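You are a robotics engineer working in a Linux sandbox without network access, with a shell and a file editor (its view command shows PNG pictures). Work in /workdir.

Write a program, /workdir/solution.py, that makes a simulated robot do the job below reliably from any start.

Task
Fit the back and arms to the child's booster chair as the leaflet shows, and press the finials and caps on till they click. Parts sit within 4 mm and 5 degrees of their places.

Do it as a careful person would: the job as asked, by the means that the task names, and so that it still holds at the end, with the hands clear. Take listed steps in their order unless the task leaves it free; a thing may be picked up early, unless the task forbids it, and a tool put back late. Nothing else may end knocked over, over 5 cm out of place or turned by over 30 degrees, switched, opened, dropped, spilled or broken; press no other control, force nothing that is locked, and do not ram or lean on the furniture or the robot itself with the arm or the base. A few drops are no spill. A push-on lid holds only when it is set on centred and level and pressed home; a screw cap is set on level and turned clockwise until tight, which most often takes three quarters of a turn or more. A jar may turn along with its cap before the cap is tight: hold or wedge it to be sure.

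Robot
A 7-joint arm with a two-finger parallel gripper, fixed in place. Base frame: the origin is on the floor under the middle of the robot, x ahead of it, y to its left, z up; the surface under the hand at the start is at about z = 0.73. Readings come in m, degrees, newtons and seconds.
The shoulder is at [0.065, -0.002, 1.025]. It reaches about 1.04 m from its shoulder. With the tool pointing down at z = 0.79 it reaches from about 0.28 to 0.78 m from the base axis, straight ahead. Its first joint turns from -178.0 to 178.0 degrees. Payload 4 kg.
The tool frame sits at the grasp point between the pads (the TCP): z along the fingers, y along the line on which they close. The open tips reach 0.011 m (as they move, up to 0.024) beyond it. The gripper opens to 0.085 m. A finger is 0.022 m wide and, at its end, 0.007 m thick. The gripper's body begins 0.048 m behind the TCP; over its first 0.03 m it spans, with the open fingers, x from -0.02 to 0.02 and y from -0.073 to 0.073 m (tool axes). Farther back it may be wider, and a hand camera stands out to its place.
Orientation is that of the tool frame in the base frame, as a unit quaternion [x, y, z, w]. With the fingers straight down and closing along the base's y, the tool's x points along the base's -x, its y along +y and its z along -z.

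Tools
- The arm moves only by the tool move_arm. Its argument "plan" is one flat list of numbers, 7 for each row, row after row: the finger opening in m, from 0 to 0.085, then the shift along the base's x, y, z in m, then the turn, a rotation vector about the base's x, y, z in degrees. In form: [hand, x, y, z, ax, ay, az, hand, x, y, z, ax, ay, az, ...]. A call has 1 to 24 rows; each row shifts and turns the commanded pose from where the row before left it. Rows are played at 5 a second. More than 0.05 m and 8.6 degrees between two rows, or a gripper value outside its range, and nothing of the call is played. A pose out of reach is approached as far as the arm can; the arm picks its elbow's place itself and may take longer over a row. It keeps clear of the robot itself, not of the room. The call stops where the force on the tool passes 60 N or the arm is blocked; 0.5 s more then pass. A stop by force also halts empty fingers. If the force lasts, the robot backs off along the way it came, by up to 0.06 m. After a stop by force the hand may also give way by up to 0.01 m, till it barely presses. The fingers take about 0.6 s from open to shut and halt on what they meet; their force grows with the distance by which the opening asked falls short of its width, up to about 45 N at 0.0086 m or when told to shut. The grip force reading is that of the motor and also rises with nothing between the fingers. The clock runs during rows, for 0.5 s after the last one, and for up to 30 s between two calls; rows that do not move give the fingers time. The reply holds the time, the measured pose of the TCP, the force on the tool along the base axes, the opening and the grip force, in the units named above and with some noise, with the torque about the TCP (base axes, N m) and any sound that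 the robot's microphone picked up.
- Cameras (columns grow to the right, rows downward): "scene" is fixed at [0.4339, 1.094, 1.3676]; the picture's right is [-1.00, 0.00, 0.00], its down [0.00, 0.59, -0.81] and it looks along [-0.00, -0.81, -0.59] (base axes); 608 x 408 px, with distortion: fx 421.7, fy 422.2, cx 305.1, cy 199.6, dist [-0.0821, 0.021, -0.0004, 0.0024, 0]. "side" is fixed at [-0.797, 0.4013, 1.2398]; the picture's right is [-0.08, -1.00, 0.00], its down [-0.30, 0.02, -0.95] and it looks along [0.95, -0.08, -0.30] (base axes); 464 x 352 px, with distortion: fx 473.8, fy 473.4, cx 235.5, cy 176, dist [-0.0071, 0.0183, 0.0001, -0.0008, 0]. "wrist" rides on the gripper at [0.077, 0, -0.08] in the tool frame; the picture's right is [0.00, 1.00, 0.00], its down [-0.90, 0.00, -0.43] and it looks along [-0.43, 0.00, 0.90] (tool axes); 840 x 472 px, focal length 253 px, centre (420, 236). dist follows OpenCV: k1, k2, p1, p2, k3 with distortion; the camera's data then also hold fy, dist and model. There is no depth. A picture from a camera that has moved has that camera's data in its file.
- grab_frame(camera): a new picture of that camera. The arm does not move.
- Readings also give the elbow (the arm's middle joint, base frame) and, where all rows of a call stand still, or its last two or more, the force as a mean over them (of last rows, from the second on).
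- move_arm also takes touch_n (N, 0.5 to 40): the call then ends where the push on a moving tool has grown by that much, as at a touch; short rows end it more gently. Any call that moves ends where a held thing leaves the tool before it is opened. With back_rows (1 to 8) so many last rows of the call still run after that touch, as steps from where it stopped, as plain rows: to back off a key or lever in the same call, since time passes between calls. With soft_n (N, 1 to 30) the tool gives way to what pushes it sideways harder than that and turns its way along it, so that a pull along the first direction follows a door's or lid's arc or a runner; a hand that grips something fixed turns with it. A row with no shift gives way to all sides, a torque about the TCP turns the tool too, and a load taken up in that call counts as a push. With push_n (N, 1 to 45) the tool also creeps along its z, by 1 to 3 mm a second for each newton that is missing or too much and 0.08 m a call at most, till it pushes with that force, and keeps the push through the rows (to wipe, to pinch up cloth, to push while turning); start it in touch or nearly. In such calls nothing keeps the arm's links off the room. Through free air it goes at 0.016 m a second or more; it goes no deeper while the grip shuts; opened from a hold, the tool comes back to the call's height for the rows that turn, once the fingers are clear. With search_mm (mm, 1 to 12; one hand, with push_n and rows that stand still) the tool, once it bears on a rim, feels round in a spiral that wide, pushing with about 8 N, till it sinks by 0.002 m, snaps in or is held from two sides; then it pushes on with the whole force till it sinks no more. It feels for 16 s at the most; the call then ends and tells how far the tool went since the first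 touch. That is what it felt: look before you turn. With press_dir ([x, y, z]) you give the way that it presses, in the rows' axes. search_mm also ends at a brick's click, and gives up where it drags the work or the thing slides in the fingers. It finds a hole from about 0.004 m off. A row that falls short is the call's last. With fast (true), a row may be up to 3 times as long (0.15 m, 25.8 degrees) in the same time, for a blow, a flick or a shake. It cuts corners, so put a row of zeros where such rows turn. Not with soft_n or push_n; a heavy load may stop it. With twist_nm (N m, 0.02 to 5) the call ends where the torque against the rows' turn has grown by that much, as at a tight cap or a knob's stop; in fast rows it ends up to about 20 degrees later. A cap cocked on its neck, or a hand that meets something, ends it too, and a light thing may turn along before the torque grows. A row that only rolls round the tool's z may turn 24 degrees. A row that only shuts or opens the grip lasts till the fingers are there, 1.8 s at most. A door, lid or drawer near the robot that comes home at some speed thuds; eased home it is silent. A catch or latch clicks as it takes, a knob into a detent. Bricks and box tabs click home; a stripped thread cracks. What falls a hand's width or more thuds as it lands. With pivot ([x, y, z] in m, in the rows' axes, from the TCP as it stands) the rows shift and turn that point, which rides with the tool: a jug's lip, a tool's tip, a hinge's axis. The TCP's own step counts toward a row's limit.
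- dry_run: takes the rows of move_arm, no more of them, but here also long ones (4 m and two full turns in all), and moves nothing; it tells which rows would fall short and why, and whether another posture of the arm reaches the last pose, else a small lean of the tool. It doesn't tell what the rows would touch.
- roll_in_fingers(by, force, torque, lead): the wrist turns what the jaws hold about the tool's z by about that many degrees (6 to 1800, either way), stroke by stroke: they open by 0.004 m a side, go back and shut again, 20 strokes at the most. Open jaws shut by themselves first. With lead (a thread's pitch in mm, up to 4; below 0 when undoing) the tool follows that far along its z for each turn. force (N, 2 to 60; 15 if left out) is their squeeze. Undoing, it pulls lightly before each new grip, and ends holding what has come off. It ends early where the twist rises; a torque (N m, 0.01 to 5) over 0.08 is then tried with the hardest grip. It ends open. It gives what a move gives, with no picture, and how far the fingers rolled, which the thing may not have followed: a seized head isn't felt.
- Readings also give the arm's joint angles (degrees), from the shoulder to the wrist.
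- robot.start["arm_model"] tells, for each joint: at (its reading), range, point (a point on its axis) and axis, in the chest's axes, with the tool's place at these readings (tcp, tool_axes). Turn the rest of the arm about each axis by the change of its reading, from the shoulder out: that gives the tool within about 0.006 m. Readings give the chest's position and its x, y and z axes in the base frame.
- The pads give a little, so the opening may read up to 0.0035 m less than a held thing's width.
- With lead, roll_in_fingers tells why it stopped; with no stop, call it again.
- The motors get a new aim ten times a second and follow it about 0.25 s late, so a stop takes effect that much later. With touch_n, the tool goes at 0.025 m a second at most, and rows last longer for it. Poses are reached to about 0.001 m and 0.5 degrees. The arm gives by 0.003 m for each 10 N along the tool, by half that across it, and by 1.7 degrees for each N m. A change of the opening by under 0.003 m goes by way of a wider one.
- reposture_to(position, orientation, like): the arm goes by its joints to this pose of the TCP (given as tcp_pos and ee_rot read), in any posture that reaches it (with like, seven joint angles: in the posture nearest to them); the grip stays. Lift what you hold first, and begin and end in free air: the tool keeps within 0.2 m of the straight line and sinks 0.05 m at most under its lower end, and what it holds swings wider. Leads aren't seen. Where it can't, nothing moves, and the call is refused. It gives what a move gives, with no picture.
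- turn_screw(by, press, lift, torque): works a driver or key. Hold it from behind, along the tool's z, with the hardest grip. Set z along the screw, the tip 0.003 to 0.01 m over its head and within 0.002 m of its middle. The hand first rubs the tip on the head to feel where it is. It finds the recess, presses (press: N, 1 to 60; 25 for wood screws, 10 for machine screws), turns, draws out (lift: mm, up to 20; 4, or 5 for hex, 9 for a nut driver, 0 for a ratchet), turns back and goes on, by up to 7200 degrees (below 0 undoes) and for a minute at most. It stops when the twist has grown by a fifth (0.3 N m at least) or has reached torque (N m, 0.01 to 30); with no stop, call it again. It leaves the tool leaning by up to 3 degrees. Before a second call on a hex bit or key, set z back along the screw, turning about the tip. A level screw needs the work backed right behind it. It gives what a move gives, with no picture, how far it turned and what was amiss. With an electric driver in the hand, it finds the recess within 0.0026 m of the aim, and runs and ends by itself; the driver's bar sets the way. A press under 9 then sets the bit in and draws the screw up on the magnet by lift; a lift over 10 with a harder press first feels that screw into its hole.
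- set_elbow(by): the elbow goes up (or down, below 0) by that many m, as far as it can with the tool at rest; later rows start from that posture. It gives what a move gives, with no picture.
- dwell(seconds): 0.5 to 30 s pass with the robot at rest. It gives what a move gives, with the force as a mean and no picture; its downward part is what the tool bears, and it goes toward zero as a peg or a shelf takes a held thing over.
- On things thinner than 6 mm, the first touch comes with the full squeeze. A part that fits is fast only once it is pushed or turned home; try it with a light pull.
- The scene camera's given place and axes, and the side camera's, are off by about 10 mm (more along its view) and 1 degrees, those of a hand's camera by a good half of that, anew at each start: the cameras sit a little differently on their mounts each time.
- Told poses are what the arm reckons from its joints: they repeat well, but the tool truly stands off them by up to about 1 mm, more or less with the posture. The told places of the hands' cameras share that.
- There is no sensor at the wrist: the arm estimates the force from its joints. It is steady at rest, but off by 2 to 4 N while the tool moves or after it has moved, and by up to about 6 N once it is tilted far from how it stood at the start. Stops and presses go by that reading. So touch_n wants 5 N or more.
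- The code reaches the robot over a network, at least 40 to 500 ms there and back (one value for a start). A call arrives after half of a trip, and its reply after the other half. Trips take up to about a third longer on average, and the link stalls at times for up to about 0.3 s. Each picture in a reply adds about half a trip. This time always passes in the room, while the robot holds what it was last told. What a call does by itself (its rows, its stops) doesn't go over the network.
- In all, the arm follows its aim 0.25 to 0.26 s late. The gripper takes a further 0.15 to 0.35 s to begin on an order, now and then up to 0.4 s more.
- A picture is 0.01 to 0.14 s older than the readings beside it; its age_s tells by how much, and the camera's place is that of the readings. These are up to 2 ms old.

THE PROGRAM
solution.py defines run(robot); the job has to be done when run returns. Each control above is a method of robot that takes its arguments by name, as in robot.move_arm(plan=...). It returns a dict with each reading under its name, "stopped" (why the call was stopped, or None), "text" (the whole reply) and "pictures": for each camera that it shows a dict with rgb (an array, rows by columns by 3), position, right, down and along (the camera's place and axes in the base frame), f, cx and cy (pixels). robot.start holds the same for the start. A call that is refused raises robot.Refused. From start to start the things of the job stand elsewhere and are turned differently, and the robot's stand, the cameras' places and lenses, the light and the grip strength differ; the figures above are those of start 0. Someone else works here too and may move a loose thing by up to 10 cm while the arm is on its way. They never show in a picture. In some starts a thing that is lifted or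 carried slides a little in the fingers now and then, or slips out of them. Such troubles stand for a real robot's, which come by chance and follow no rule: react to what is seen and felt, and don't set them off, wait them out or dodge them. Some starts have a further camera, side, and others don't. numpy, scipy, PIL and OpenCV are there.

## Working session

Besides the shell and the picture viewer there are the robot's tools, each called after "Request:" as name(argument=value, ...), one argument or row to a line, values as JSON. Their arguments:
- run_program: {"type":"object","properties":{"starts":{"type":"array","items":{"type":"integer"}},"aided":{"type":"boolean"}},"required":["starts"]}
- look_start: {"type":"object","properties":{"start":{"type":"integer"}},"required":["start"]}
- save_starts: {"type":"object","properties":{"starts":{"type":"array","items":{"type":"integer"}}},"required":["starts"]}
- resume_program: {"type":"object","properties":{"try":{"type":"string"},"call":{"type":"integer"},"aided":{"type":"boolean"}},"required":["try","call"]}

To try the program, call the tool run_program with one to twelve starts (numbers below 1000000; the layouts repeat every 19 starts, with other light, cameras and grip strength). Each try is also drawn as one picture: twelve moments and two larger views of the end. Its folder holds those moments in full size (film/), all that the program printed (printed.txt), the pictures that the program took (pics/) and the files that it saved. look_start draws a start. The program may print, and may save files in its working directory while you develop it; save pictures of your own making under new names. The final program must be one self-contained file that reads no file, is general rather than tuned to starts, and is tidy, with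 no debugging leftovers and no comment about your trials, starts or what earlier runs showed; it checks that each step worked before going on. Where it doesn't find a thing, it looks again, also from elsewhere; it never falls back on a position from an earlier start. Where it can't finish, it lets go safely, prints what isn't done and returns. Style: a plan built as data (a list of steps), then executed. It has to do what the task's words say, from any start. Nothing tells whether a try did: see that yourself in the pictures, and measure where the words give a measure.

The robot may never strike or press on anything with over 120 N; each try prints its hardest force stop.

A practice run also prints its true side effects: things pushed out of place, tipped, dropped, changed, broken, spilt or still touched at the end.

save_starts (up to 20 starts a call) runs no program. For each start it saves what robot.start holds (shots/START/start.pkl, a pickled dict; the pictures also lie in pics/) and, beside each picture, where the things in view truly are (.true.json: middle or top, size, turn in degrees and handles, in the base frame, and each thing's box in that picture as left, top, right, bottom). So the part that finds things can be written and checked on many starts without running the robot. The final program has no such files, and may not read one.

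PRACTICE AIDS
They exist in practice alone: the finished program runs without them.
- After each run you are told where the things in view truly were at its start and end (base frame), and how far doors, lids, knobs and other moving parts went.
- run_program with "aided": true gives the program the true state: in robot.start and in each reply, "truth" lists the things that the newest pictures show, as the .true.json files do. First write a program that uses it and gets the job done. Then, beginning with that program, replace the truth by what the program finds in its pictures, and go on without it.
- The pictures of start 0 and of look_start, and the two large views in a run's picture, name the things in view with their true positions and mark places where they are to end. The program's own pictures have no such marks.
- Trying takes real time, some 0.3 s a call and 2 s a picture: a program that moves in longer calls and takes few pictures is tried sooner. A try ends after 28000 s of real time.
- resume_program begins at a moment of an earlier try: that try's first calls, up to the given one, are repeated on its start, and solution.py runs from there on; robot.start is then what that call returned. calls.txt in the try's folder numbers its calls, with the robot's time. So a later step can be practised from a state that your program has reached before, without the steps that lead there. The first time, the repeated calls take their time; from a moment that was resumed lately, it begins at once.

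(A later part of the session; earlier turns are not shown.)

```bash
cd /workdir; cat src/e_arm.py src/c_parts.py
```

```text
# --------------------------------------------------------------------------- the arm

class Kinematics:
    """The arm as shoulder, elbow and wrist, with the elbow straight up; it has to stay clear of the walls."""

    def __init__(self, start):
        model = start["arm_model"]
        points = np.array(model["point"]) + start["chest position"]
        self.shoulder = at_height(points[0], points[1][2])
        self.upper = norm(points[3] - points[1])
        self.fore = norm(points[5] - points[3])
        self.tool = norm(np.array(model["tcp"]) + start["chest position"] - points[5])
        self.walls = np.zeros((0, 3))

    def outward(self, p):
        return bearing(p - self.shoulder)

    def polar(self, pose):
        """A tool pose as bearing and radius from the shoulder, height, yaw from that bearing, pitch and roll."""
        yaw, roll, pitch = Rotation.from_matrix(pose.R @ DOWN).as_euler("ZXY", degrees=True)
        out = self.outward(pose.p)
        return np.array([out, apart(pose.p, self.shoulder), pose.p[2], wrap(yaw - out), -pitch, -roll])

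    def pose(self, polar):
        out, radius, z, yaw, pitch, roll = np.array(polar, float).T
        place = at_height(self.shoulder, 0) + radius[..., None] * heading(out)
        return Pose(place, hand(out + yaw, pitch, roll)).raised(z)

    def wrist(self, pose):
        return pose.p - self.tool * pose.R[..., 2] - self.shoulder

    def joints(self, pose):
        z, w, a, b = pose.R[..., 2], self.wrist(pose), self.upper, self.fore
        bend = np.arccos(np.clip((dot(w, w) - a * a - b * b) / (2 * a * b), -1, 1))
        lift = np.arctan2(norm(w[..., :2]), w[..., 2]) - np.arctan2(b * np.sin(bend), a + b * np.cos(bend))
        out, left, slope = heading(bearing(w)), heading(bearing(w) + 90), (lift + bend)[..., None]
        along, under = np.sin(slope) * out + np.cos(slope) * UP, np.cos(slope) * out - np.sin(slope) * UP
        swivel = np.arctan2(-dot(z, left), dot(z, under))
        hinge = np.cos(swivel)[..., None] * left + np.sin(swivel)[..., None] * under
        spin = np.arctan2(dot(pose.R[..., 0], hinge), -dot(pose.R[..., 1], hinge))
        tilt = np.arccos(np.clip(dot(z, along), -1, 1))
        return np.array([bearing(w), *np.degrees([lift, 0 * lift, bend, swivel, tilt, spin])])

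    @staticmethod
    def sway(joints):
        """How far the elbow wanders to the left as the wrist turns to these angles."""
        return (0.9 * joints[4] - 0.47 * joints[6]) * MM

    def elbow(self, joints):
        out, aside = self.upper * np.sin(np.radians(joints[1])), self.sway(joints)
        return self.shoulder + out[..., None] * heading(joints[0]) + aside[..., None] * heading(joints[0] + 90)

    def slack(self, pose):
        """How far the pose is from the nearest limit: 1 or more is easy, under 0 is not to be tried."""
        q, spare = self.joints(pose), self.upper + self.fore - 0.008 - norm(self.wrist(pose))
        return np.min([spare / 0.03, (138 - q[3]) / 10, (q[5] - 12) / 12, (112 - q[5]) / 8, (100 - abs(q[4])) / 30,
                       (174 - abs(q[6])) / 15, (off_walls(self.walls, self.elbow(q)) - 0.11) / 0.03], axis=0)


class Arm:
    """Straight moves of the tool, with the commanded pose (aim) kept in step with the robot's."""

    def __init__(self, robot):
        self.robot, self.kin, self.reply = robot, Kinematics(robot.start), robot.start
        self.aim, self.opening, self.clicks, self.held_by = self.pose, min(self.gap, 0.085), 0, None

    @property
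    def pose(self):
        return Pose(self.reply["tcp_pos"], Rotation.from_quat(self.reply["ee_rot"]).as_matrix())

    @property
    def force(self):
        return np.array(self.reply.get("mean force", self.reply["force"]), float)

    @property
    def gap(self):
        return self.reply["finger_gap"]

    def play(self, rows, **options):
        """Plays rows of (shift, turn); gives why it stopped early, or None."""
        for i in range(0, len(rows), 24):
            plan = [float(v) for row in rows[i:i + 24] for v in (self.opening, *row)]
            self.reply = self.robot.move_arm(plan=plan, **options)
            sounds = [line for line in self.reply["text"].splitlines() if line.startswith("heard")]
            self.clicks += any("snap" in sound or "click" in sound for sound in sounds)
            stop = self.reply["stopped"] or next((key for key in self.reply if key.startswith("out of reach")), None)
            if stop:
                self.aim = self.pose
            if self.held_by and self.gap < 0.003:
                self.held_by = None
                raise Slipped("the part slipped out of the fingers")
            if stop:
                return stop
        return None

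    def rows_through(self, poses, step, swing):
        rows = []
        for pose in poses:
            shift, rotation = pose.p - self.aim.p, turn_between(self.aim.R, pose.R)
            count = int(max(1, np.ceil(norm(shift) / step), np.ceil(norm(rotation) / swing)))
            rows += [np.r_[shift, rotation] / count] * count
            self.aim = pose
        return rows

    def move(self, *poses, step=0.049):
        stop = self.play(self.rows_through(poses, step, 8.5))
        if stop:
            raise Trouble(f"a move ended early ({stop})")

    def rise(self, height):
        """Goes straight up, as far as the arm reaches."""
        self.play(self.rows_through([self.aim.raised(height)], 0.02, 8.5))

    def feel(self, *poses, newtons=8.0, step=0.004):
        """Moves slowly through the poses; True if it touched something on the way."""
        return self.play(self.rows_through(poses, step, 2.0), touch_n=newtons) is not None

    def grip(self, opening):
        self.opening, self.held_by = float(opening), None
        self.play([np.zeros(6)])

    def picture(self, camera="wrist"):
        return self.robot.grab_frame(camera=camera)["pictures"][camera]

    @property
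    def sway(self):
        return (self.reply["elbow"] - self.kin.shoulder) @ heading(bearing(self.kin.wrist(self.pose)) + 90)

    def raise_elbow(self):
        """Brings the elbow back up if it has wandered to one side."""
        if abs(self.sway) > 0.065:
            self.reply = self.robot.set_elbow(by=0.15)
            self.aim = self.pose

    def follow(self, poses):
        """Moves through the poses, with a halt wherever the elbow would wander too far."""
        while poses:
            self.raise_elbow()
            sways = self.kin.sway(self.kin.joints(gather([self.aim, *poses])))
            count = max(np.cumprod(abs(self.sway + sways[1:] - sways[0]) < 0.085).sum(), 3)
            self.move(*poses[:count])
            poses = poses[count:]

    def face(self, outward):
        """Draws the hand in, swings it to that side and only there unwinds the joints."""
        now = self.kin.polar(self.aim)
        self.move(self.kin.pose([now[0], 0.33, 1.07, *now[3:]]))
        self.raise_elbow()
        self.move(*self.kin.pose([[now[0] + a, 0.33, 1.07, *now[3:]] for a in np.linspace(0, wrap(outward - now[0]), 6)]))
        pose = self.kin.pose([outward, 0.33, 1.07, 0, 0, 0])
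        self.reply = self.robot.reposture_to(position=pose.p.tolist(), like=self.kin.joints(pose).tolist(),
                                             orientation=Rotation.from_matrix(pose.R).as_quat().tolist())
        self.aim = self.pose if self.reply["stopped"] else pose


# --------------------------------------------------------------------------- the kit

TABLE, RACK_TOP, SEAT_TOP, CUSHION_TOP = 0.73, 0.755, 0.776, 0.788
POST_FOOT = [(-20, 4.5), (-18, 6), (0, 6), (0.01, 9.6), (4, 10.4), (9, 10.9), (14, 8.2), (22, 10.8), (31, 11.4),
             (38, 11.3), (52, 9.7), (63, 8.3), (68, 10.5), (74.99, 11.9)]
LEANS, ACROSS = (0, 10, -10, 20, -20, 30), (90, -90, 70, -70, 50, -50)


def lying(shape, pitch):
    """A turned part on its side (90) or upside down (180) with its middle over the origin."""
    middle = (shape.z[0] + shape.z[-1]) / 2 * UP
    return Pose(shape.r.max() * UP if pitch < 180 else middle, turn([0, -pitch, 0])) * Pose(-middle)


def peg(name, profile, grip, waists, rims=(), above=0, slides=(9, 15)):
    """It is fitted with the grip (width, height, bite); one that has fallen is taken across a waist (width, height)."""
    shape = Lathe(WHITE, profile)
    width, middle = 2 * shape.r.max() / MM, shape.balls[:, 2].mean() / MM
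    signs = sign(1.2 * PALE + 2 * LIGHT, np.ptp(shape.z) / MM, width, width / 2, width / 2 - 1, 6, count=28)
    grips = [Grip(*grip, LEANS + (-30, -45, -60), above=above)]
    grips += [Grip(across, z, 8, ACROSS, rough=True, risk=((z - middle) / 40) ** 2) for across, z in waists]
    ends = hooks(Slab(None, np.ptp(shape.z) / MM, width, 0, width, 1), width - 2, (0, 180), 0.0)
    return Kind(name, [shape], rims=rims, rests=[Rest(signs, 180, lying(shape, 90))], grips=grips, hooks=ends,
                stages=(42, 29), slides=slides)


def knob(name, shape, grip, tint):
    signs = sign(tint, grip[0], grip[0], grip[1], 7, 10, count=8)
    return Kind(name, [shape], [Ring(0, 0, 0, 10.5, face=-1)], stages=(28, 16), slides=(5,),
                rests=[Rest(signs, 0), Rest(signs, 45, lying(shape, 90)), Rest(signs, 0, lying(shape, 180))],
                grips=[Grip(*grip, LEANS + (-30, -45)), Grip(*grip, LEANS[:3], (-7, 7), rough=True),
                       Grip(*grip, (-60, -90, 90, -120, -150, 150), rough=True)])


BACK_POST = peg("back post", POST_FOOT + [(75, 7.6), (151, 7.6), (151.01, 5), (192.5, 5), (197, 2.6)],
                (15, 140, 10), [(15, 95), (22.6, 35), (15, 130), (12, -11), (10, 180)],
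                [Ring(0, 0, 75, 23.8, DARK, 75), Ring(0, 0, 75, 15.2, LIGHT, 75)])
ARM_POST = peg("arm post", POST_FOOT + [(75, 5), (95.6, 5), (99.6, 2.7)],
               (10, 87, 8), [(22.6, 35), (12, -10), (10, 88)], above=78)
SPINDLE = peg("spindle", [(-20, 3), (-18, 4), (0, 4.1), (18, 5.9), (30, 6.8), (55, 7.1), (70, 6.8), (110, 5.3), (145, 4.1),
                          (152, 4), (162.7, 1.8)],
              (9.2, 136, 10), [(14, 58), (12, 20), (11, 105), (8, -12), (8.2, 150)], slides=())
SPINDLE_TAPER = 0.08
FINIAL = knob("finial", Lathe(RED, [(0, 7.6), (2, 9.6), (5, 10.6), (10, 11.1), (14, 10.7), (17, 9.6), (19.5, 7.3),
                                    (21, 3.5)]), (22, 10, 7), 2.5 * RED)
CAP = knob("cap", Lathe(DARK, [(0, 10.4), (12, 10.5), (15, 9), (16.5, 4)]), (21, 9, 6), 1.8 * DARK)
BOARD = Slab(LIGHT, 195, 29.3, 0, 11.7, 9.4)
ARMREST = Kind("armrest", [BOARD], [Ring(81.7, 0, 12, 15.2), Ring(-68.1, 0, 12, 10.2)],
               rims=[Ring(81.7, 0, 12, 18.5), Ring(-68.1, 0, 12, 14.3)],
               rests=[Rest(sign(3 * LIGHT, 195, 29, 12, 6, 6, count=40), 180)],
               grips=[Grip(30, 6, 4, LEANS, (5, 20, -12, -30, -50)), Grip(30, 6, 4, LEANS, (5, 20, -12), (180,), risk=1),
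                      Grip(30, 6, 4, LEANS, (-30, -50), (180,), risk=20),
                      Grip(30, 6, 4, LEANS + (40,), (50, 75, -75, -40), (0, 180), rough=True)],
               hooks=hooks(BOARD, 10, (90, 270)) + hooks(BOARD, 10, (0, 180), 0.012),
               spins=(0,), stages=(138, 126, 85, 68, 48, 29, 16))
RAIL = Kind("crest rail", [Slab(RED, 248.5, 19, 1.2, 33.5, 5.7, solid=True)],
            [Ring(x, 0, 34, 9.7) for x in (-108, 108)] + [Ring(36 * i, 0, 1, 9.7, face=-1) for i in range(-3, 4)],
            rests=[Rest(sign(2.5 * RED, 249, 19, 24, 8, 16, count=40), 180),
                   Rest(sign(2.5 * RED, 249, 33, 14, 8, 12, count=40), 180, Pose([0, 0.0173, 0.0095], turn([90, 0, 0]))),
                   Rest(sign(2.5 * RED, 249, 19, 24, 8, 16, count=40), 180, Pose([0, 0, 0.0347], turn([180, 0, 0])))],
            grips=[Grip(20, 22, 10, LEANS, (0, 25, -25, -50), rolls=(0, 14, -14, 22, -22)),
                   Grip(20, 22, 10, LEANS, (-70, -100), rough=True)],
            spins=(0, 180), stages=(62, 50, 34, 16), slides=(6, 12))
PLANK, CUSHION = Slab(LIGHT, 258.4, 228.3, -46, -1, 16), Slab(PALE, 174.3, 168.3, 0, 10, 5, (0, -18.1), solid=True)
SEAT = Kind("seat", [PLANK, CUSHION],
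            [Ring(36 * i, 92, 0, 15 if abs(i) == 3 else 12) for i in range(-3, 4)]
            + [Ring(x, -58, 0, 15) for x in (-108, 108)],
            rests=[Rest(sign(2.5 * PALE, 172, 171, 8, 12, 12), 90)],
            hooks=hooks(CUSHION, 8.5, range(0, 360, 90), sink=6) + hooks(PLANK, 32, range(0, 360, 90), risk=4))

# The parts in the leaflet's order, each with its place in the seat's axes.
CHAIR = [(kind, Pose.flat(np.array([x, y, z]) * MM, yaw)) for kind, row, y, z, yaw in [
    (BACK_POST, (-108, 108), 92, 0, 0), (ARM_POST, (-108, 108), -58, 0, 0), (ARMREST, (-108, 108), 9.5, 75, 90),
    (SPINDLE, (0, -36, 36, -72, 72), 92, 0, 0), (RAIL, (0,), 92, 151, 0),
    (FINIAL, (-108, 108), 92, 185, 0), (CAP, (-108, 108), -58, 87, 0)] for x in row]
HANDLE = Grip(30, 6, 4, LEANS, (-10, -30), (0, 180))
SEAT.hooks += [Hook(place * HANDLE.grasps, 0.045, np.arange(0, 360, 30), 6, handle=place)
               for kind, place in CHAIR if kind is ARMREST]
PEGS, BARS, KNOBS = (BACK_POST, ARM_POST, SPINDLE), (ARMREST, RAIL), (FINIAL, CAP)
RACK_HOLES = [(kind, Pose([x * MM, y * MM, 0])) for kind, x, y in [
    (BACK_POST, 100, 24), (BACK_POST, 100, -24), (ARM_POST, -100, 24), (ARM_POST, -100, -24),
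    (SPINDLE, 50, 24), (SPINDLE, 0, 24), (SPINDLE, -50, -24), (SPINDLE, 0, -24), (SPINDLE, 50, -24)]]
RACK = Kind("rack", [Slab(None, 237, 84, -25, 0, 2)],
            [Ring(*place.p / MM, 11 if kind is SPINDLE else 14) for kind, place in RACK_HOLES])


def first_place(kind):
    return next(place for other, place in CHAIR if other is kind)


def rack_signs(filled):
    """Pale pegs at the holes that are filled, dark mouths at the others, on a greenish board."""
    signs = sign(-8 * RED, 237, 84, 0, 8, 12, count=12)
    for (_, place), full in zip(RACK_HOLES, filled):
        if full:
            signs += [s for z in (24, 56) for s in sign(3 * PALE, 10, 10, z, 5, 17, place.p[:2] / MM, 3)]
        else:
            signs += sign(2 * DARK, 10, 10, 0, 5, 9, place.p[:2] / MM, 4)
    return signs
```

```bash
cd /workdir; cat src/f_world.py
```

```text
# --------------------------------------------------------------------------- what is where

SLIDE = np.array([0.006, 0.006, 0, 0, 0, 3.0])
SETTLED = np.array([0.004, 0.004, 0.0007, 0.15, 0.15, 2.0])
LEANING = np.array([0.0003, 0.0003, 0.0005, 1.0, 1.0, 0])
SEATED = np.array([0.002, 0.002, 0.001, 1.5, 1.5, 1.5])
FALLEN = np.array([0.004, 0.004, 0.003, 3.0, 3.0, 3.0])
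ROLLED = np.array([0.004, 0.004, 0.0007, 0, 0, 15.0])


class Thing:
    """A part; one that sits in or on a host moves with it. An unsure one is to be looked at closely."""

    def __init__(self, kind, pose, host=None):
        self.kind, self.fitted, self.unsure = kind, False, False
        self.put(pose, host)

    def put(self, pose, host=None):
        self.host, self.place = host, host.pose.inverse() * pose if host else pose

    @property
    def pose(self):
        return self.host.pose * self.place if self.host else self.place

    @property
    def balls(self):
        return self.pose.carry(self.kind.balls)

    @property
    def middle(self):
        return self.pose(self.kind.middle)

    @property
    def stands(self):
        """Whether it is a turned part on end, which a spin leaves alike."""
        return self.kind.round and abs(self.pose.R[2, 2]) > 0.7

    @property
    def level(self):
        """Its own axes; for a turned part that lies, axes on the table with x along it."""
        return Pose.flat(at_height(self.middle, TABLE), bearing(self.pose.R[:, 2])) if self.kind.round else self.pose

    def bounds(self, margin=0.0):
        balls = self.balls
        return (balls[:, :3] - balls[:, 3:]).min(0) - margin, (balls[:, :3] + balls[:, 3:]).max(0) + margin

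    def distance(self, points):
        return self.kind.distance(self.pose.local(points))


class Assembly:
    """A host with the parts that stand on it, as one shape in its axes; of the loose pegs in the rack, only the feet."""

    def __init__(self, host, parts):
        self.members, self.found = [(host.kind, Pose())] + [(part.kind, part.place) for part in parts], {}
        self.height = 0.04 if host.kind is RACK else np.inf

    def edges(self, eye):
        key = next((seen for seen in self.found if norm(eye - seen) < 0.02), tuple(eye))
        if key not in self.found:
            found = []
            for kind, place in self.members:
                points, normals, tints = kind.edges(place.local(eye))
                others = [at.carry(other.balls) for other, at in self.members[1:] if at is not place] + [np.zeros((0, 4))]
                points = place(points)
                lowest = 0.002 if kind.grips else -np.inf
                keep = ~behind(np.vstack(others), eye, points) & (points[:, 2] > lowest) & (points[:, 2] < self.height)
                found.append((points[keep], normals[keep] @ place.R.T, tints[keep]))
            self.found[key] = [np.vstack(column) for column in zip(*found)]
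        return self.found[key]


class Ground:
    """The table: its edges, the low clutter on it, and what stands in the way beyond the work."""

    def __init__(self, views, things, shoulder):
        seat = things[0].pose.p
        self.chart = chart = Chart(views, seat, 0.7, 0.004)
        stack, middle = chart.stack(chart.points(TABLE)), chart.layer(TABLE + 0.01)
        known = np.min([t.distance(chart.points(TABLE + 0.005)) for t in things], axis=0)
        plain = (stack.mean(-1) > -0.9) & (stack @ RED < 0.3)
        pale, offset = np.where(plain, stack @ PALE, np.inf).min(0), chart.xy - seat[:2]
        seen = np.isfinite(pale)
        pale = np.clip(pale - np.median(pale[seen & (norm(offset) < 0.25)]), 0, 0.3) * (known > 0.02)

        def border(angle, cells):
            """The sharpest end of the wood across this direction, as (sharpness, angle, distance)."""
            bins = np.clip(offset[cells] @ heading(angle)[:2] / chart.cell + 0.5, 0, 170).astype(int)
            profile = np.bincount(bins, pale[cells], 171) / (np.bincount(bins, minlength=171) + 5)
            step = np.correlate(profile, np.array([-1, -1, -1, -3, -3, -3, 3, 3, 3, 1, 1, 1]) / 12)[20:]
            return step.max(), angle, (step.argmax() + 25.5) * chart.cell

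        near = seen & (norm(offset) < 0.5)
        _, facing, depth = max(border(bearing(shoulder - seat) + a, near) for a in np.arange(-50, 50, 1.0))
        inland, self.walls = depth - offset @ heading(facing)[:2], np.zeros((0, 3))
        strip = seen & (inland > 0.01) & (inland < 0.4)
        for side in (-90, 90):
            _, angle, length = border(facing + side, strip)
            within = length - offset @ heading(angle)[:2]
            if (pale[strip & (within < -0.01)] > 0.1).mean() > 0.85:
                self.walls = np.vstack([self.walls, at_height(heading(angle), length + seat @ heading(angle))])
        walled = off_walls(self.walls, chart.xy)
        on_table, shade = (inland > 0.01) & (walled > 0.01) & (known > 0.012), middle.mean(-1)
        dark = shade - cv2.medianBlur(np.uint8(np.clip(100 * shade + 128, 0, 255)), 75) / 100 + 1.28 < -0.3
        brown = (abs(middle @ RED - 0.17) < 0.12) & (pale < 0.29)
        clutter = self.patches(on_table & dark & brown, 2, 0.012) & (known > 0.022)
        foreign = self.patches(on_table & seen & (pale > 0.17) & (shade > -0.5) & (inland > 0.1) & ~clutter, 6, 0.008)
        out = chart.xy - shoulder[:2]
        radius, sector, begins = norm(out), (bearing(out) + 180).astype(int), np.full(361, np.inf)
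        np.minimum.at(begins, sector[foreign], radius[foreign])
        self.clutter, self.beyond = self.signed(clutter), self.signed(radius >= begins[sector])
        self.edge, self.shoulder = np.float32(np.min([inland, walled, self.beyond], axis=0)), shoulder

    def patches(self, cells, spur, area):
        """The large patches that these cells form, with gaps filled in and specks and spurs left out."""
        cells, filled = cells.astype(np.uint8), np.zeros(cells.shape, np.uint8)
        for operation, radius in ((cv2.MORPH_OPEN, 1), (cv2.MORPH_CLOSE, 7), (cv2.MORPH_OPEN, spur)):
            cells = cv2.morphologyEx(cells, operation, disc(radius))
        for contour in cv2.findContours(cells, cv2.RETR_EXTERNAL, cv2.CHAIN_APPROX_SIMPLE)[0]:
            if cv2.contourArea(contour) * self.chart.cell ** 2 > area:
                cv2.fillPoly(filled, [contour], 1)
        return filled > 0

    def signed(self, cells):
        """Distance to these cells, below zero within them."""
        outside, inside = (cv2.distanceTransform(m.astype(np.uint8), cv2.DIST_L2, 5) for m in (~cells, cells))
        return (np.minimum(outside, 250) - inside - np.sign(outside - inside) / 2) * np.float32(self.chart.cell)

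    def distance(self, points):
        """How far these places are from all that; what stands beyond the work, as the leaflet does, leans back."""
        wall, clutter = off_walls(self.walls, points), self.chart.read(self.clutter, points)
        height, outward = points[..., 2] - TABLE, unit(points[..., :2] - self.shoulder[:2])
        beyond = self.chart.read(self.beyond, points[..., :2] - 0.45 * (height[..., None] - 0.02) * outward)
        return np.min([wall, beyond, height, np.hypot(np.maximum(clutter, 0), np.maximum(height - 0.02, 0))], axis=0)

    def inland(self, points):
        """How far these places are from the table's edge and from clutter."""
        return np.minimum(self.chart.read(self.edge, points), self.chart.read(self.clutter, points))


class World:
    """What is known of the table and the things on it; while it is tidy, all parts lie as they were laid out."""

    def __init__(self):
        self.forget()

    def forget(self):
        self.things, self.mirages, self.mount, self.tidy = [], [], np.zeros(6), True
        self.seat = self.rack = self.ground = self.lost_at = None

    def all(self, kind):
        return [t for t in self.things if t.kind is kind]

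    def guests(self, host):
        return [t for t in self.things if t.host is host]

    def spare(self, kind=None):
        """The parts that are still to be fitted."""
        return [t for t in self.things if t.kind.grips and not t.fitted and kind in (None, t.kind)]

    def standing_at(self, pose):
        return next((t for t in self.things if t.kind.grips and norm(t.pose.p - pose.p) < 0.008), None)

    @contextmanager
    def imagining(self, more=(), less=()):
        real = self.things
        self.things = [t for t in (*real, *more) if t not in less]
        try:
            yield
        finally:
            self.things = real

    def gaps(self, balls, gaps, ignoring):
        points = balls[..., :3]
        for thing in self.things:
            if thing not in ignoring:
                low, high = thing.bounds(0.09)
                near = ((points > low) & (points < high)).all(-1)
                gaps[near] = np.minimum(gaps[near], thing.distance(points[near]))
        return np.minimum((gaps - balls[..., 3]).min(-1), 0.04)

    def clearance(self, balls, ignoring=()):
        """The least gap between the balls (last axis but one) and anything else."""
        return self.gaps(balls, self.ground.distance(balls[..., :3]), ignoring)

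    def room(self, balls, ignoring=()):
        """The same for balls that lie on the table, with its edge counted in."""
        return self.gaps(balls, self.ground.inland(balls[..., :3]), ignoring)

    def floor(self, points):
        """The height of the table, the rack or the seat under these places."""
        heights = np.full(points.shape[:-1], TABLE)
        for thing, slab in ((self.rack, RACK.solids[0]), (self.seat, PLANK), (self.seat, CUSHION)):
            over = (abs(thing.pose.local(points) - slab.middle)[..., :2] < slab.half[:2] + 0.002).all(-1)
            heights[over] = thing.pose.p[2] + slab.middle[2] + slab.half[2] + 0.001
        return heights

    def hiders(self, *ignoring):
        return np.vstack([t.balls for t in self.things if t not in ignoring] + [np.zeros((0, 4))])

    def fit(self, thing, views, doubt=None, reach=0.006, shade=None):
        """Unless told otherwise, a loose thing may have slid, and one that stands in a hole may lean."""
        kind, pose = thing.kind, thing.pose
        doubt = (LEANING if thing.host else SLIDE) if doubt is None else doubt
        shade = 0.5 * (kind in PEGS and thing.host is not self.rack) if shade is None else shade
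        sunk = kind in PEGS and thing.host is not None
        return Fit(kind, pose, views, doubt * np.r_[np.ones(5), not thing.stands], reach, self.hiders(thing, thing.host),
                   pose.p[2] + 0.002 if sunk else 0.0, frame=pose if thing.host else Pose(thing.middle), shade=shade)

    def follow(self, thing, views, reach=0.006):
        """The same for a part that may have moved; a bar whose ends don't show is sought along its length."""
        fit = self.fit(thing, views, reach=reach)
        if thing.kind not in BARS or thing.host or fit.ends > 0.3:
            return fit
        with self.imagining(less=[thing]):
            other = self.fit(self.slid(thing, views, fit.pose), views, reach=reach)
        return other if other.ends > 0.4 and other.score > fit.score + 0.2 else fit

    def has_slid(self, thing, view):
        """Whether the view shows a bar better at another place along its length."""
        with self.imagining(less=[thing]):
            here, there = (self.fit(t, [view]) for t in (thing, self.slid(thing, [view], thing.pose)))
        best = there if there.support + there.score > here.support + here.score + 0.25 else here
        return apart(best.pose.p, thing.pose.p) > 0.006

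    def fit_host(self, host, views, doubt=SLIDE, reach=0.005, ignoring=()):
        """The pose of the seat or the rack, by the parts on it as well."""
        parts = [t for t in self.guests(host) if t not in ignoring]
        return Fit(Assembly(host, parts), host.pose, views, doubt, reach, self.hiders(host, *parts))

    def find_seat(self, chart):
        fits = []
        for _, cushion in chart.search(*SEAT.rests[0][:2], SEAT_TOP, most=2):
            for quarter in range(4):
                guess = cushion.nudged([0, 0, 0, 0, 0, 90 * quarter]).nudged([0, 0.018, 0, 0, 0, 0])
                fits.append(Fit(SEAT, guess, chart.views, 2 * SLIDE, 0.012, mount=None if self.mount.any() else self.mount))
                for view in chart.views:
                    view.pose = view.told.nudged(self.mount)
        best = max(fits, key=lambda fit: fit.support, default=None)
        if best is None or best.support < 0.5:
            return False
        if self.seat is None:
            self.seat = Thing(SEAT, best.pose)
            self.things.append(self.seat)
        self.seat.put(best.pose)
        return True

    def calibrate(self, views):
        """Puts the wrist camera's place right, so that all views agree on the seat."""
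        for reach in (0.015, 0.005):
            fit = Fit(SEAT, self.seat.pose, views, 2 * SLIDE, reach, mount=self.mount)
            self.mount = fit.mount
            self.seat.put(fit.pose)
        return fit.support > 0.6

    def find_rack(self, chart):
        """Finds the rack by its holes and the pegs that still stand in them."""
        if self.rack is None:
            self.rack = Thing(RACK, Pose())
            self.things += [self.rack] + [Thing(kind, place, self.rack) for kind, place in RACK_HOLES]
        before, fits = self.rack.pose, []
        signs = rack_signs([self.standing_at(before * place) for _, place in RACK_HOLES])
        off_seat = self.seat.distance(chart.points(RACK_TOP)) > 0.03
        for _, guess in [(0, before)] + chart.search(signs, 360, RACK_TOP, off_seat, 3):
            self.rack.put(guess)
            fits.append(self.fit_host(self.rack, chart.views, reach=0.008))
        best = max(fits, key=lambda fit: (fit.support - 0.35) * fit.count)
        self.rack.put(best.pose if best.support > 0.35 else before)
        return best.support > 0.35

    def settle(self, thing, views):
        """Slides a loose thing, or leans one that stands in a hole, to where the views show it best; gives the score."""
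        kind, pose, steps = thing.kind, thing.pose, np.linspace(-1, 1, 15)
        yaws = (0,) if thing.host or kind in KNOBS or thing.stands else (-3, -1.5, 0, 1.5, 3)
        x, y, yaw = (v.ravel() for v in np.meshgrid(steps, steps, yaws))
        if thing.host:
            moves, pivot = Pose(np.zeros((len(x), 3)), hand(0, 4.5 * x, 4.5 * y) @ DOWN), Pose(pose.p - 0.01 * UP)
        else:
            moves, pivot = Pose.flat(np.column_stack([x, y, 0 * x]) * 0.014, yaw), Pose(thing.middle)
        poses, hidden = pivot * moves * (pivot.inverse() * pose), self.hiders(thing, thing.host)
        clear = np.vstack([view.rate(kind, pose, poses, hidden, 0.0) for view in views])
        scores = clear.sum(0) / (len(clear) + 20)
        thing.put(poses[scores.argmax()], thing.host)
        return scores.max()

    def vacant(self, points, gap):
        on_table = self.ground.chart.read(self.ground.edge, points) > -0.02
        return on_table & (np.min([t.distance(points) for t in self.things], axis=0) > gap)

    def free_holes(self, kind, exact=False):
        """The places in the rack and on the seat that would take a part of this kind, as (host, pose)."""
        takers = [kind] if exact or kind not in PEGS else PEGS if kind is SPINDLE else [BACK_POST, ARM_POST]
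        places = [(host, host.pose * place) for host, holes in ((self.rack, RACK_HOLES), (self.seat, CHAIR))
                  for other, place in holes if other in takers]
        return [(host, pose) for host, pose in places if not self.standing_at(pose)]

    def find_loose(self, kind, chart):
        """One more part of this kind that lies on the table as it should; None if there is none."""
        places, rest = chart.points(TABLE + 0.012), kind.rests[0]
        allowed = self.vacant(places, 0.008) & (self.ground.inland(places) > -0.012)
        guesses = chart.search(rest.signs, rest.period, TABLE, allowed, 16 if kind in KNOBS else 8)
        things = [Thing(kind, pose) for _, guess in guesses for pose in rest.ways(guess)]
        things.sort(key=lambda thing: -self.settle(thing, chart.views))
        fits = [self.fit(thing, chart.views, reach=0.003) for thing in things[:3]]
        best = max(fits, key=lambda fit: fit.support, default=None)
        return Thing(kind, best.pose) if best and best.support > 0.68 else None

    def knob_landings(self, kind, rest, chart):
        """Where the chart may show a knob that rests so, on the table, the rack or the seat."""
        found = []
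        for z in (TABLE, RACK_TOP, SEAT_TOP, CUSHION_TOP):
            places = chart.points(z + 0.01)
            level = abs(self.floor(places) - z) < 0.005
            allowed = level & self.vacant(places, 0.003) & (self.ground.inland(places) > -0.012)
            found += [Thing(kind, pose * rest.pose) for _, pose in chart.search(rest.signs, 0, z, allowed, 10)]
        found.sort(key=lambda thing: -self.settle(thing, chart.views))
        return [Thing(kind, way) for thing in found[:3] for way in rest.ways(thing.pose * rest.pose.inverse())]

    def landings(self, kind, rest, chart):
        """Where the chart may show a long part that rests so, at any height and slope."""
        found, best = [], []
        for z in np.linspace(TABLE, CUSHION_TOP, 6):
            guesses = chart.search(rest.signs, rest.period, z, self.vacant(chart.points(z + 0.01), 0.0), 4)
            found += [chart.climb(rest.signs, pose) for _, pose in guesses]
        for _, pose in sorted(found, key=lambda f: -f[0]):
            has_room = self.vacant((pose * rest.pose)(kind.balls[:, :3]), 0.0).mean() > 0.7
            if has_room and all(norm(pose.p - other.p) > 0.015 for other in best):
                best.append(pose)
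        things = [Thing(kind, way) for pose in best[:5] for way in rest.ways(pose)]
        things.sort(key=lambda thing: -self.settle(thing, chart.views))
        return things[:4] + [self.slid(thing, chart.views) for thing in things[:4]]

    def leanings(self, kind, chart):
        """Where the chart's views may show a peg at any slope, as it leans on the chair or the rack."""
        known, random = self.hiders(self.seat, self.rack) + [0, 0, 0, 0.001], np.random.default_rng(0)
        images = [view.ridges(known, self.ground) for view in chart.views]
        half, places = np.ptp(kind.balls[:, 2]) / 2, chart.points(TABLE)

        def shown(points):
            return sum(view.sample(image, view.pixels(points)) for view, image in zip(chart.views, images))

        def rated(lines):
            points = lines[:, :1] + np.linspace(-half, half, 25)[:, None] * unit(lines[:, 1:])
            return np.where(points[..., 2] > self.floor(points), shown(points), -1).mean(1)

        near = np.minimum(self.seat.distance(places), self.rack.distance(places)) < 0.12
        near &= self.ground.inland(places) > 0
        points = (places[near][:, None] + np.outer(np.arange(0.005, 0.2, 0.005), UP)).reshape(-1, 3)
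        points = points[np.argsort(-shown(points))[:9000]]
        points = points[self.vacant(points, 0.002) & (points[:, 2] > self.floor(points))][:2000]
        if not len(points):
            return []
        a, b = random.choice(points, (2, 50000))
        lines = np.stack([(a + b) / 2, half * unit(b - a)], 1)[abs(norm(a - b) / half - 1.3) < 0.7][:6000]
        scores, things = rated(lines), []
        while len(things) < 8 and scores.max(initial=0) > 0:
            best = lines[scores.argmax()]
            for spread in (0.006, 0.004, 0.003, 0.002, 0.001):
                jitter, slide = random.normal(size=(200, 2, 3)), random.normal(size=(200, 1, 1))
                tries = best + spread * (jitter + slide * [3 * unit(best[1]), 0 * UP])
                best = tries[np.argsort(-rated(tries))[:8]].mean(0)
            scores[(norm(np.cross(lines[:, 0] - best[0], unit(best[1]))) < 0.03) | (scores == scores.max())] = 0
            for R in (turn_onto(UP, side * unit(best[1])) for side in (1, -1)):
                things.append(self.slid(Thing(kind, Pose(best[0] - R @ kind.middle, R)), chart.views))
        return things

    def standings(self, kind, views, near):
        """Where the views may show a peg that stands on its end near this place."""
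        def stood(p):
            return Pose(at_height(p, self.floor(p[None])[0] - 0.001 - kind.solids[0].z[0]))

        steps = np.linspace(-0.056, 0.056, 5)
        things = [Thing(kind, stood(near + [x, y, 0])) for x in steps for y in steps]
        things.sort(key=lambda thing: -self.settle(thing, views))
        return [Thing(kind, stood(thing.pose.p)) for thing in things if self.vacant(thing.middle, 0.008)][:2]

    def slid(self, thing, views, pose=None):
        """A long thing like this one, at the place along its length where its ends show best."""
        pose = pose or self.fit(thing, views, FALLEN, 0.004, 0.5).pose
        way, hidden = pose.R[:, 2 if thing.kind.round else 0], self.hiders()
        poses = [pose.shifted(way * length) for length in np.arange(-0.1, 0.1, 0.005)]
        clear = [np.concatenate([view.match(thing.kind, pose, 0.002, hidden, 0.0, 0.0)[3] for view in views])
                 for pose in poses]
        return Thing(thing.kind, poses[np.argmax([(found - 0.45).sum() for found in clear])])

    def mirage(self, kind, pose):
        """Whether a close look has already shown that there is no such part at this pose."""
        return any(other.kind is kind and norm(other.middle - pose(kind.middle)) < 0.025 for other in self.mirages)

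    def find_fallen(self, kind, views, middle, half, least):
        """One more part of this kind near the middle, however it has come to rest; None if none has the least support."""
        chart = Chart(views, middle, half, 0.004, self.hiders() * [1, 1, 1, 0.9])
        things = [Thing(kind, pose, host) for host, pose in self.free_holes(kind) if apart(pose.p, middle) < half]
        for thing in things:
            self.settle(thing, chart.views)
        if kind in PEGS:
            things += self.leanings(kind, chart)
        if kind in PEGS and self.lost_at is not None and apart(self.lost_at, middle) < half:
            things += self.standings(kind, views, self.lost_at)
        for rest in kind.rests:
            things += (self.knob_landings if kind in KNOBS else self.landings)(kind, rest, chart)
        doubt = ROLLED if kind in KNOBS else FALLEN
        fits = [(self.fit(thing, chart.views, None if thing.host else doubt, 0.004, 0.5), thing) for thing in things]
        found = [(fit, thing) for fit, thing in fits if fit.support > least and not self.mirage(kind, fit.pose)]
        if not found:
            return None
        fit, thing = max(found, key=lambda f: max((f[0].support - 0.55) * f[0].count, f[0].support - 0.55))
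        thing.put(fit.pose, thing.host)
        thing.unsure = True
        return thing

    def missing(self):
        kinds = [kind for kind, _ in CHAIR]
        return [kind for kind in (RAIL, ARMREST, *KNOBS, *PEGS) for _ in range(kinds.count(kind) - len(self.all(kind)))]

    def take_stock(self, views):
        """Checks all that may have moved against these views, and looks for the parts that are missing."""
        chart = Chart(views, self.seat.pose.p, 0.52, 0.004)
        fit = self.fit(self.seat, views, 2 * SLIDE, 0.008)
        if fit.support > 0.6:
            self.seat.put(fit.pose)
        elif not self.find_seat(chart):
            raise Trouble("the seat was not found")
        self.find_rack(chart)
        for thing in self.spare():
            if thing.host in (None, self.rack, self.seat):
                self.settle(thing, views)
                fit = self.follow(thing, views, 0.003)
                thing.put(fit.pose, thing.host)
                if fit.support < (0.35 if thing.host else 0.6) and fit.count > 30:
                    self.things.remove(thing)
        for kind in self.missing():
            thing = self.find_loose(kind, chart) if self.tidy and kind not in PEGS else None
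            self.things += filter(None, [thing or self.find_fallen(kind, views, self.seat.pose.p, 0.52, 0.45)])
```

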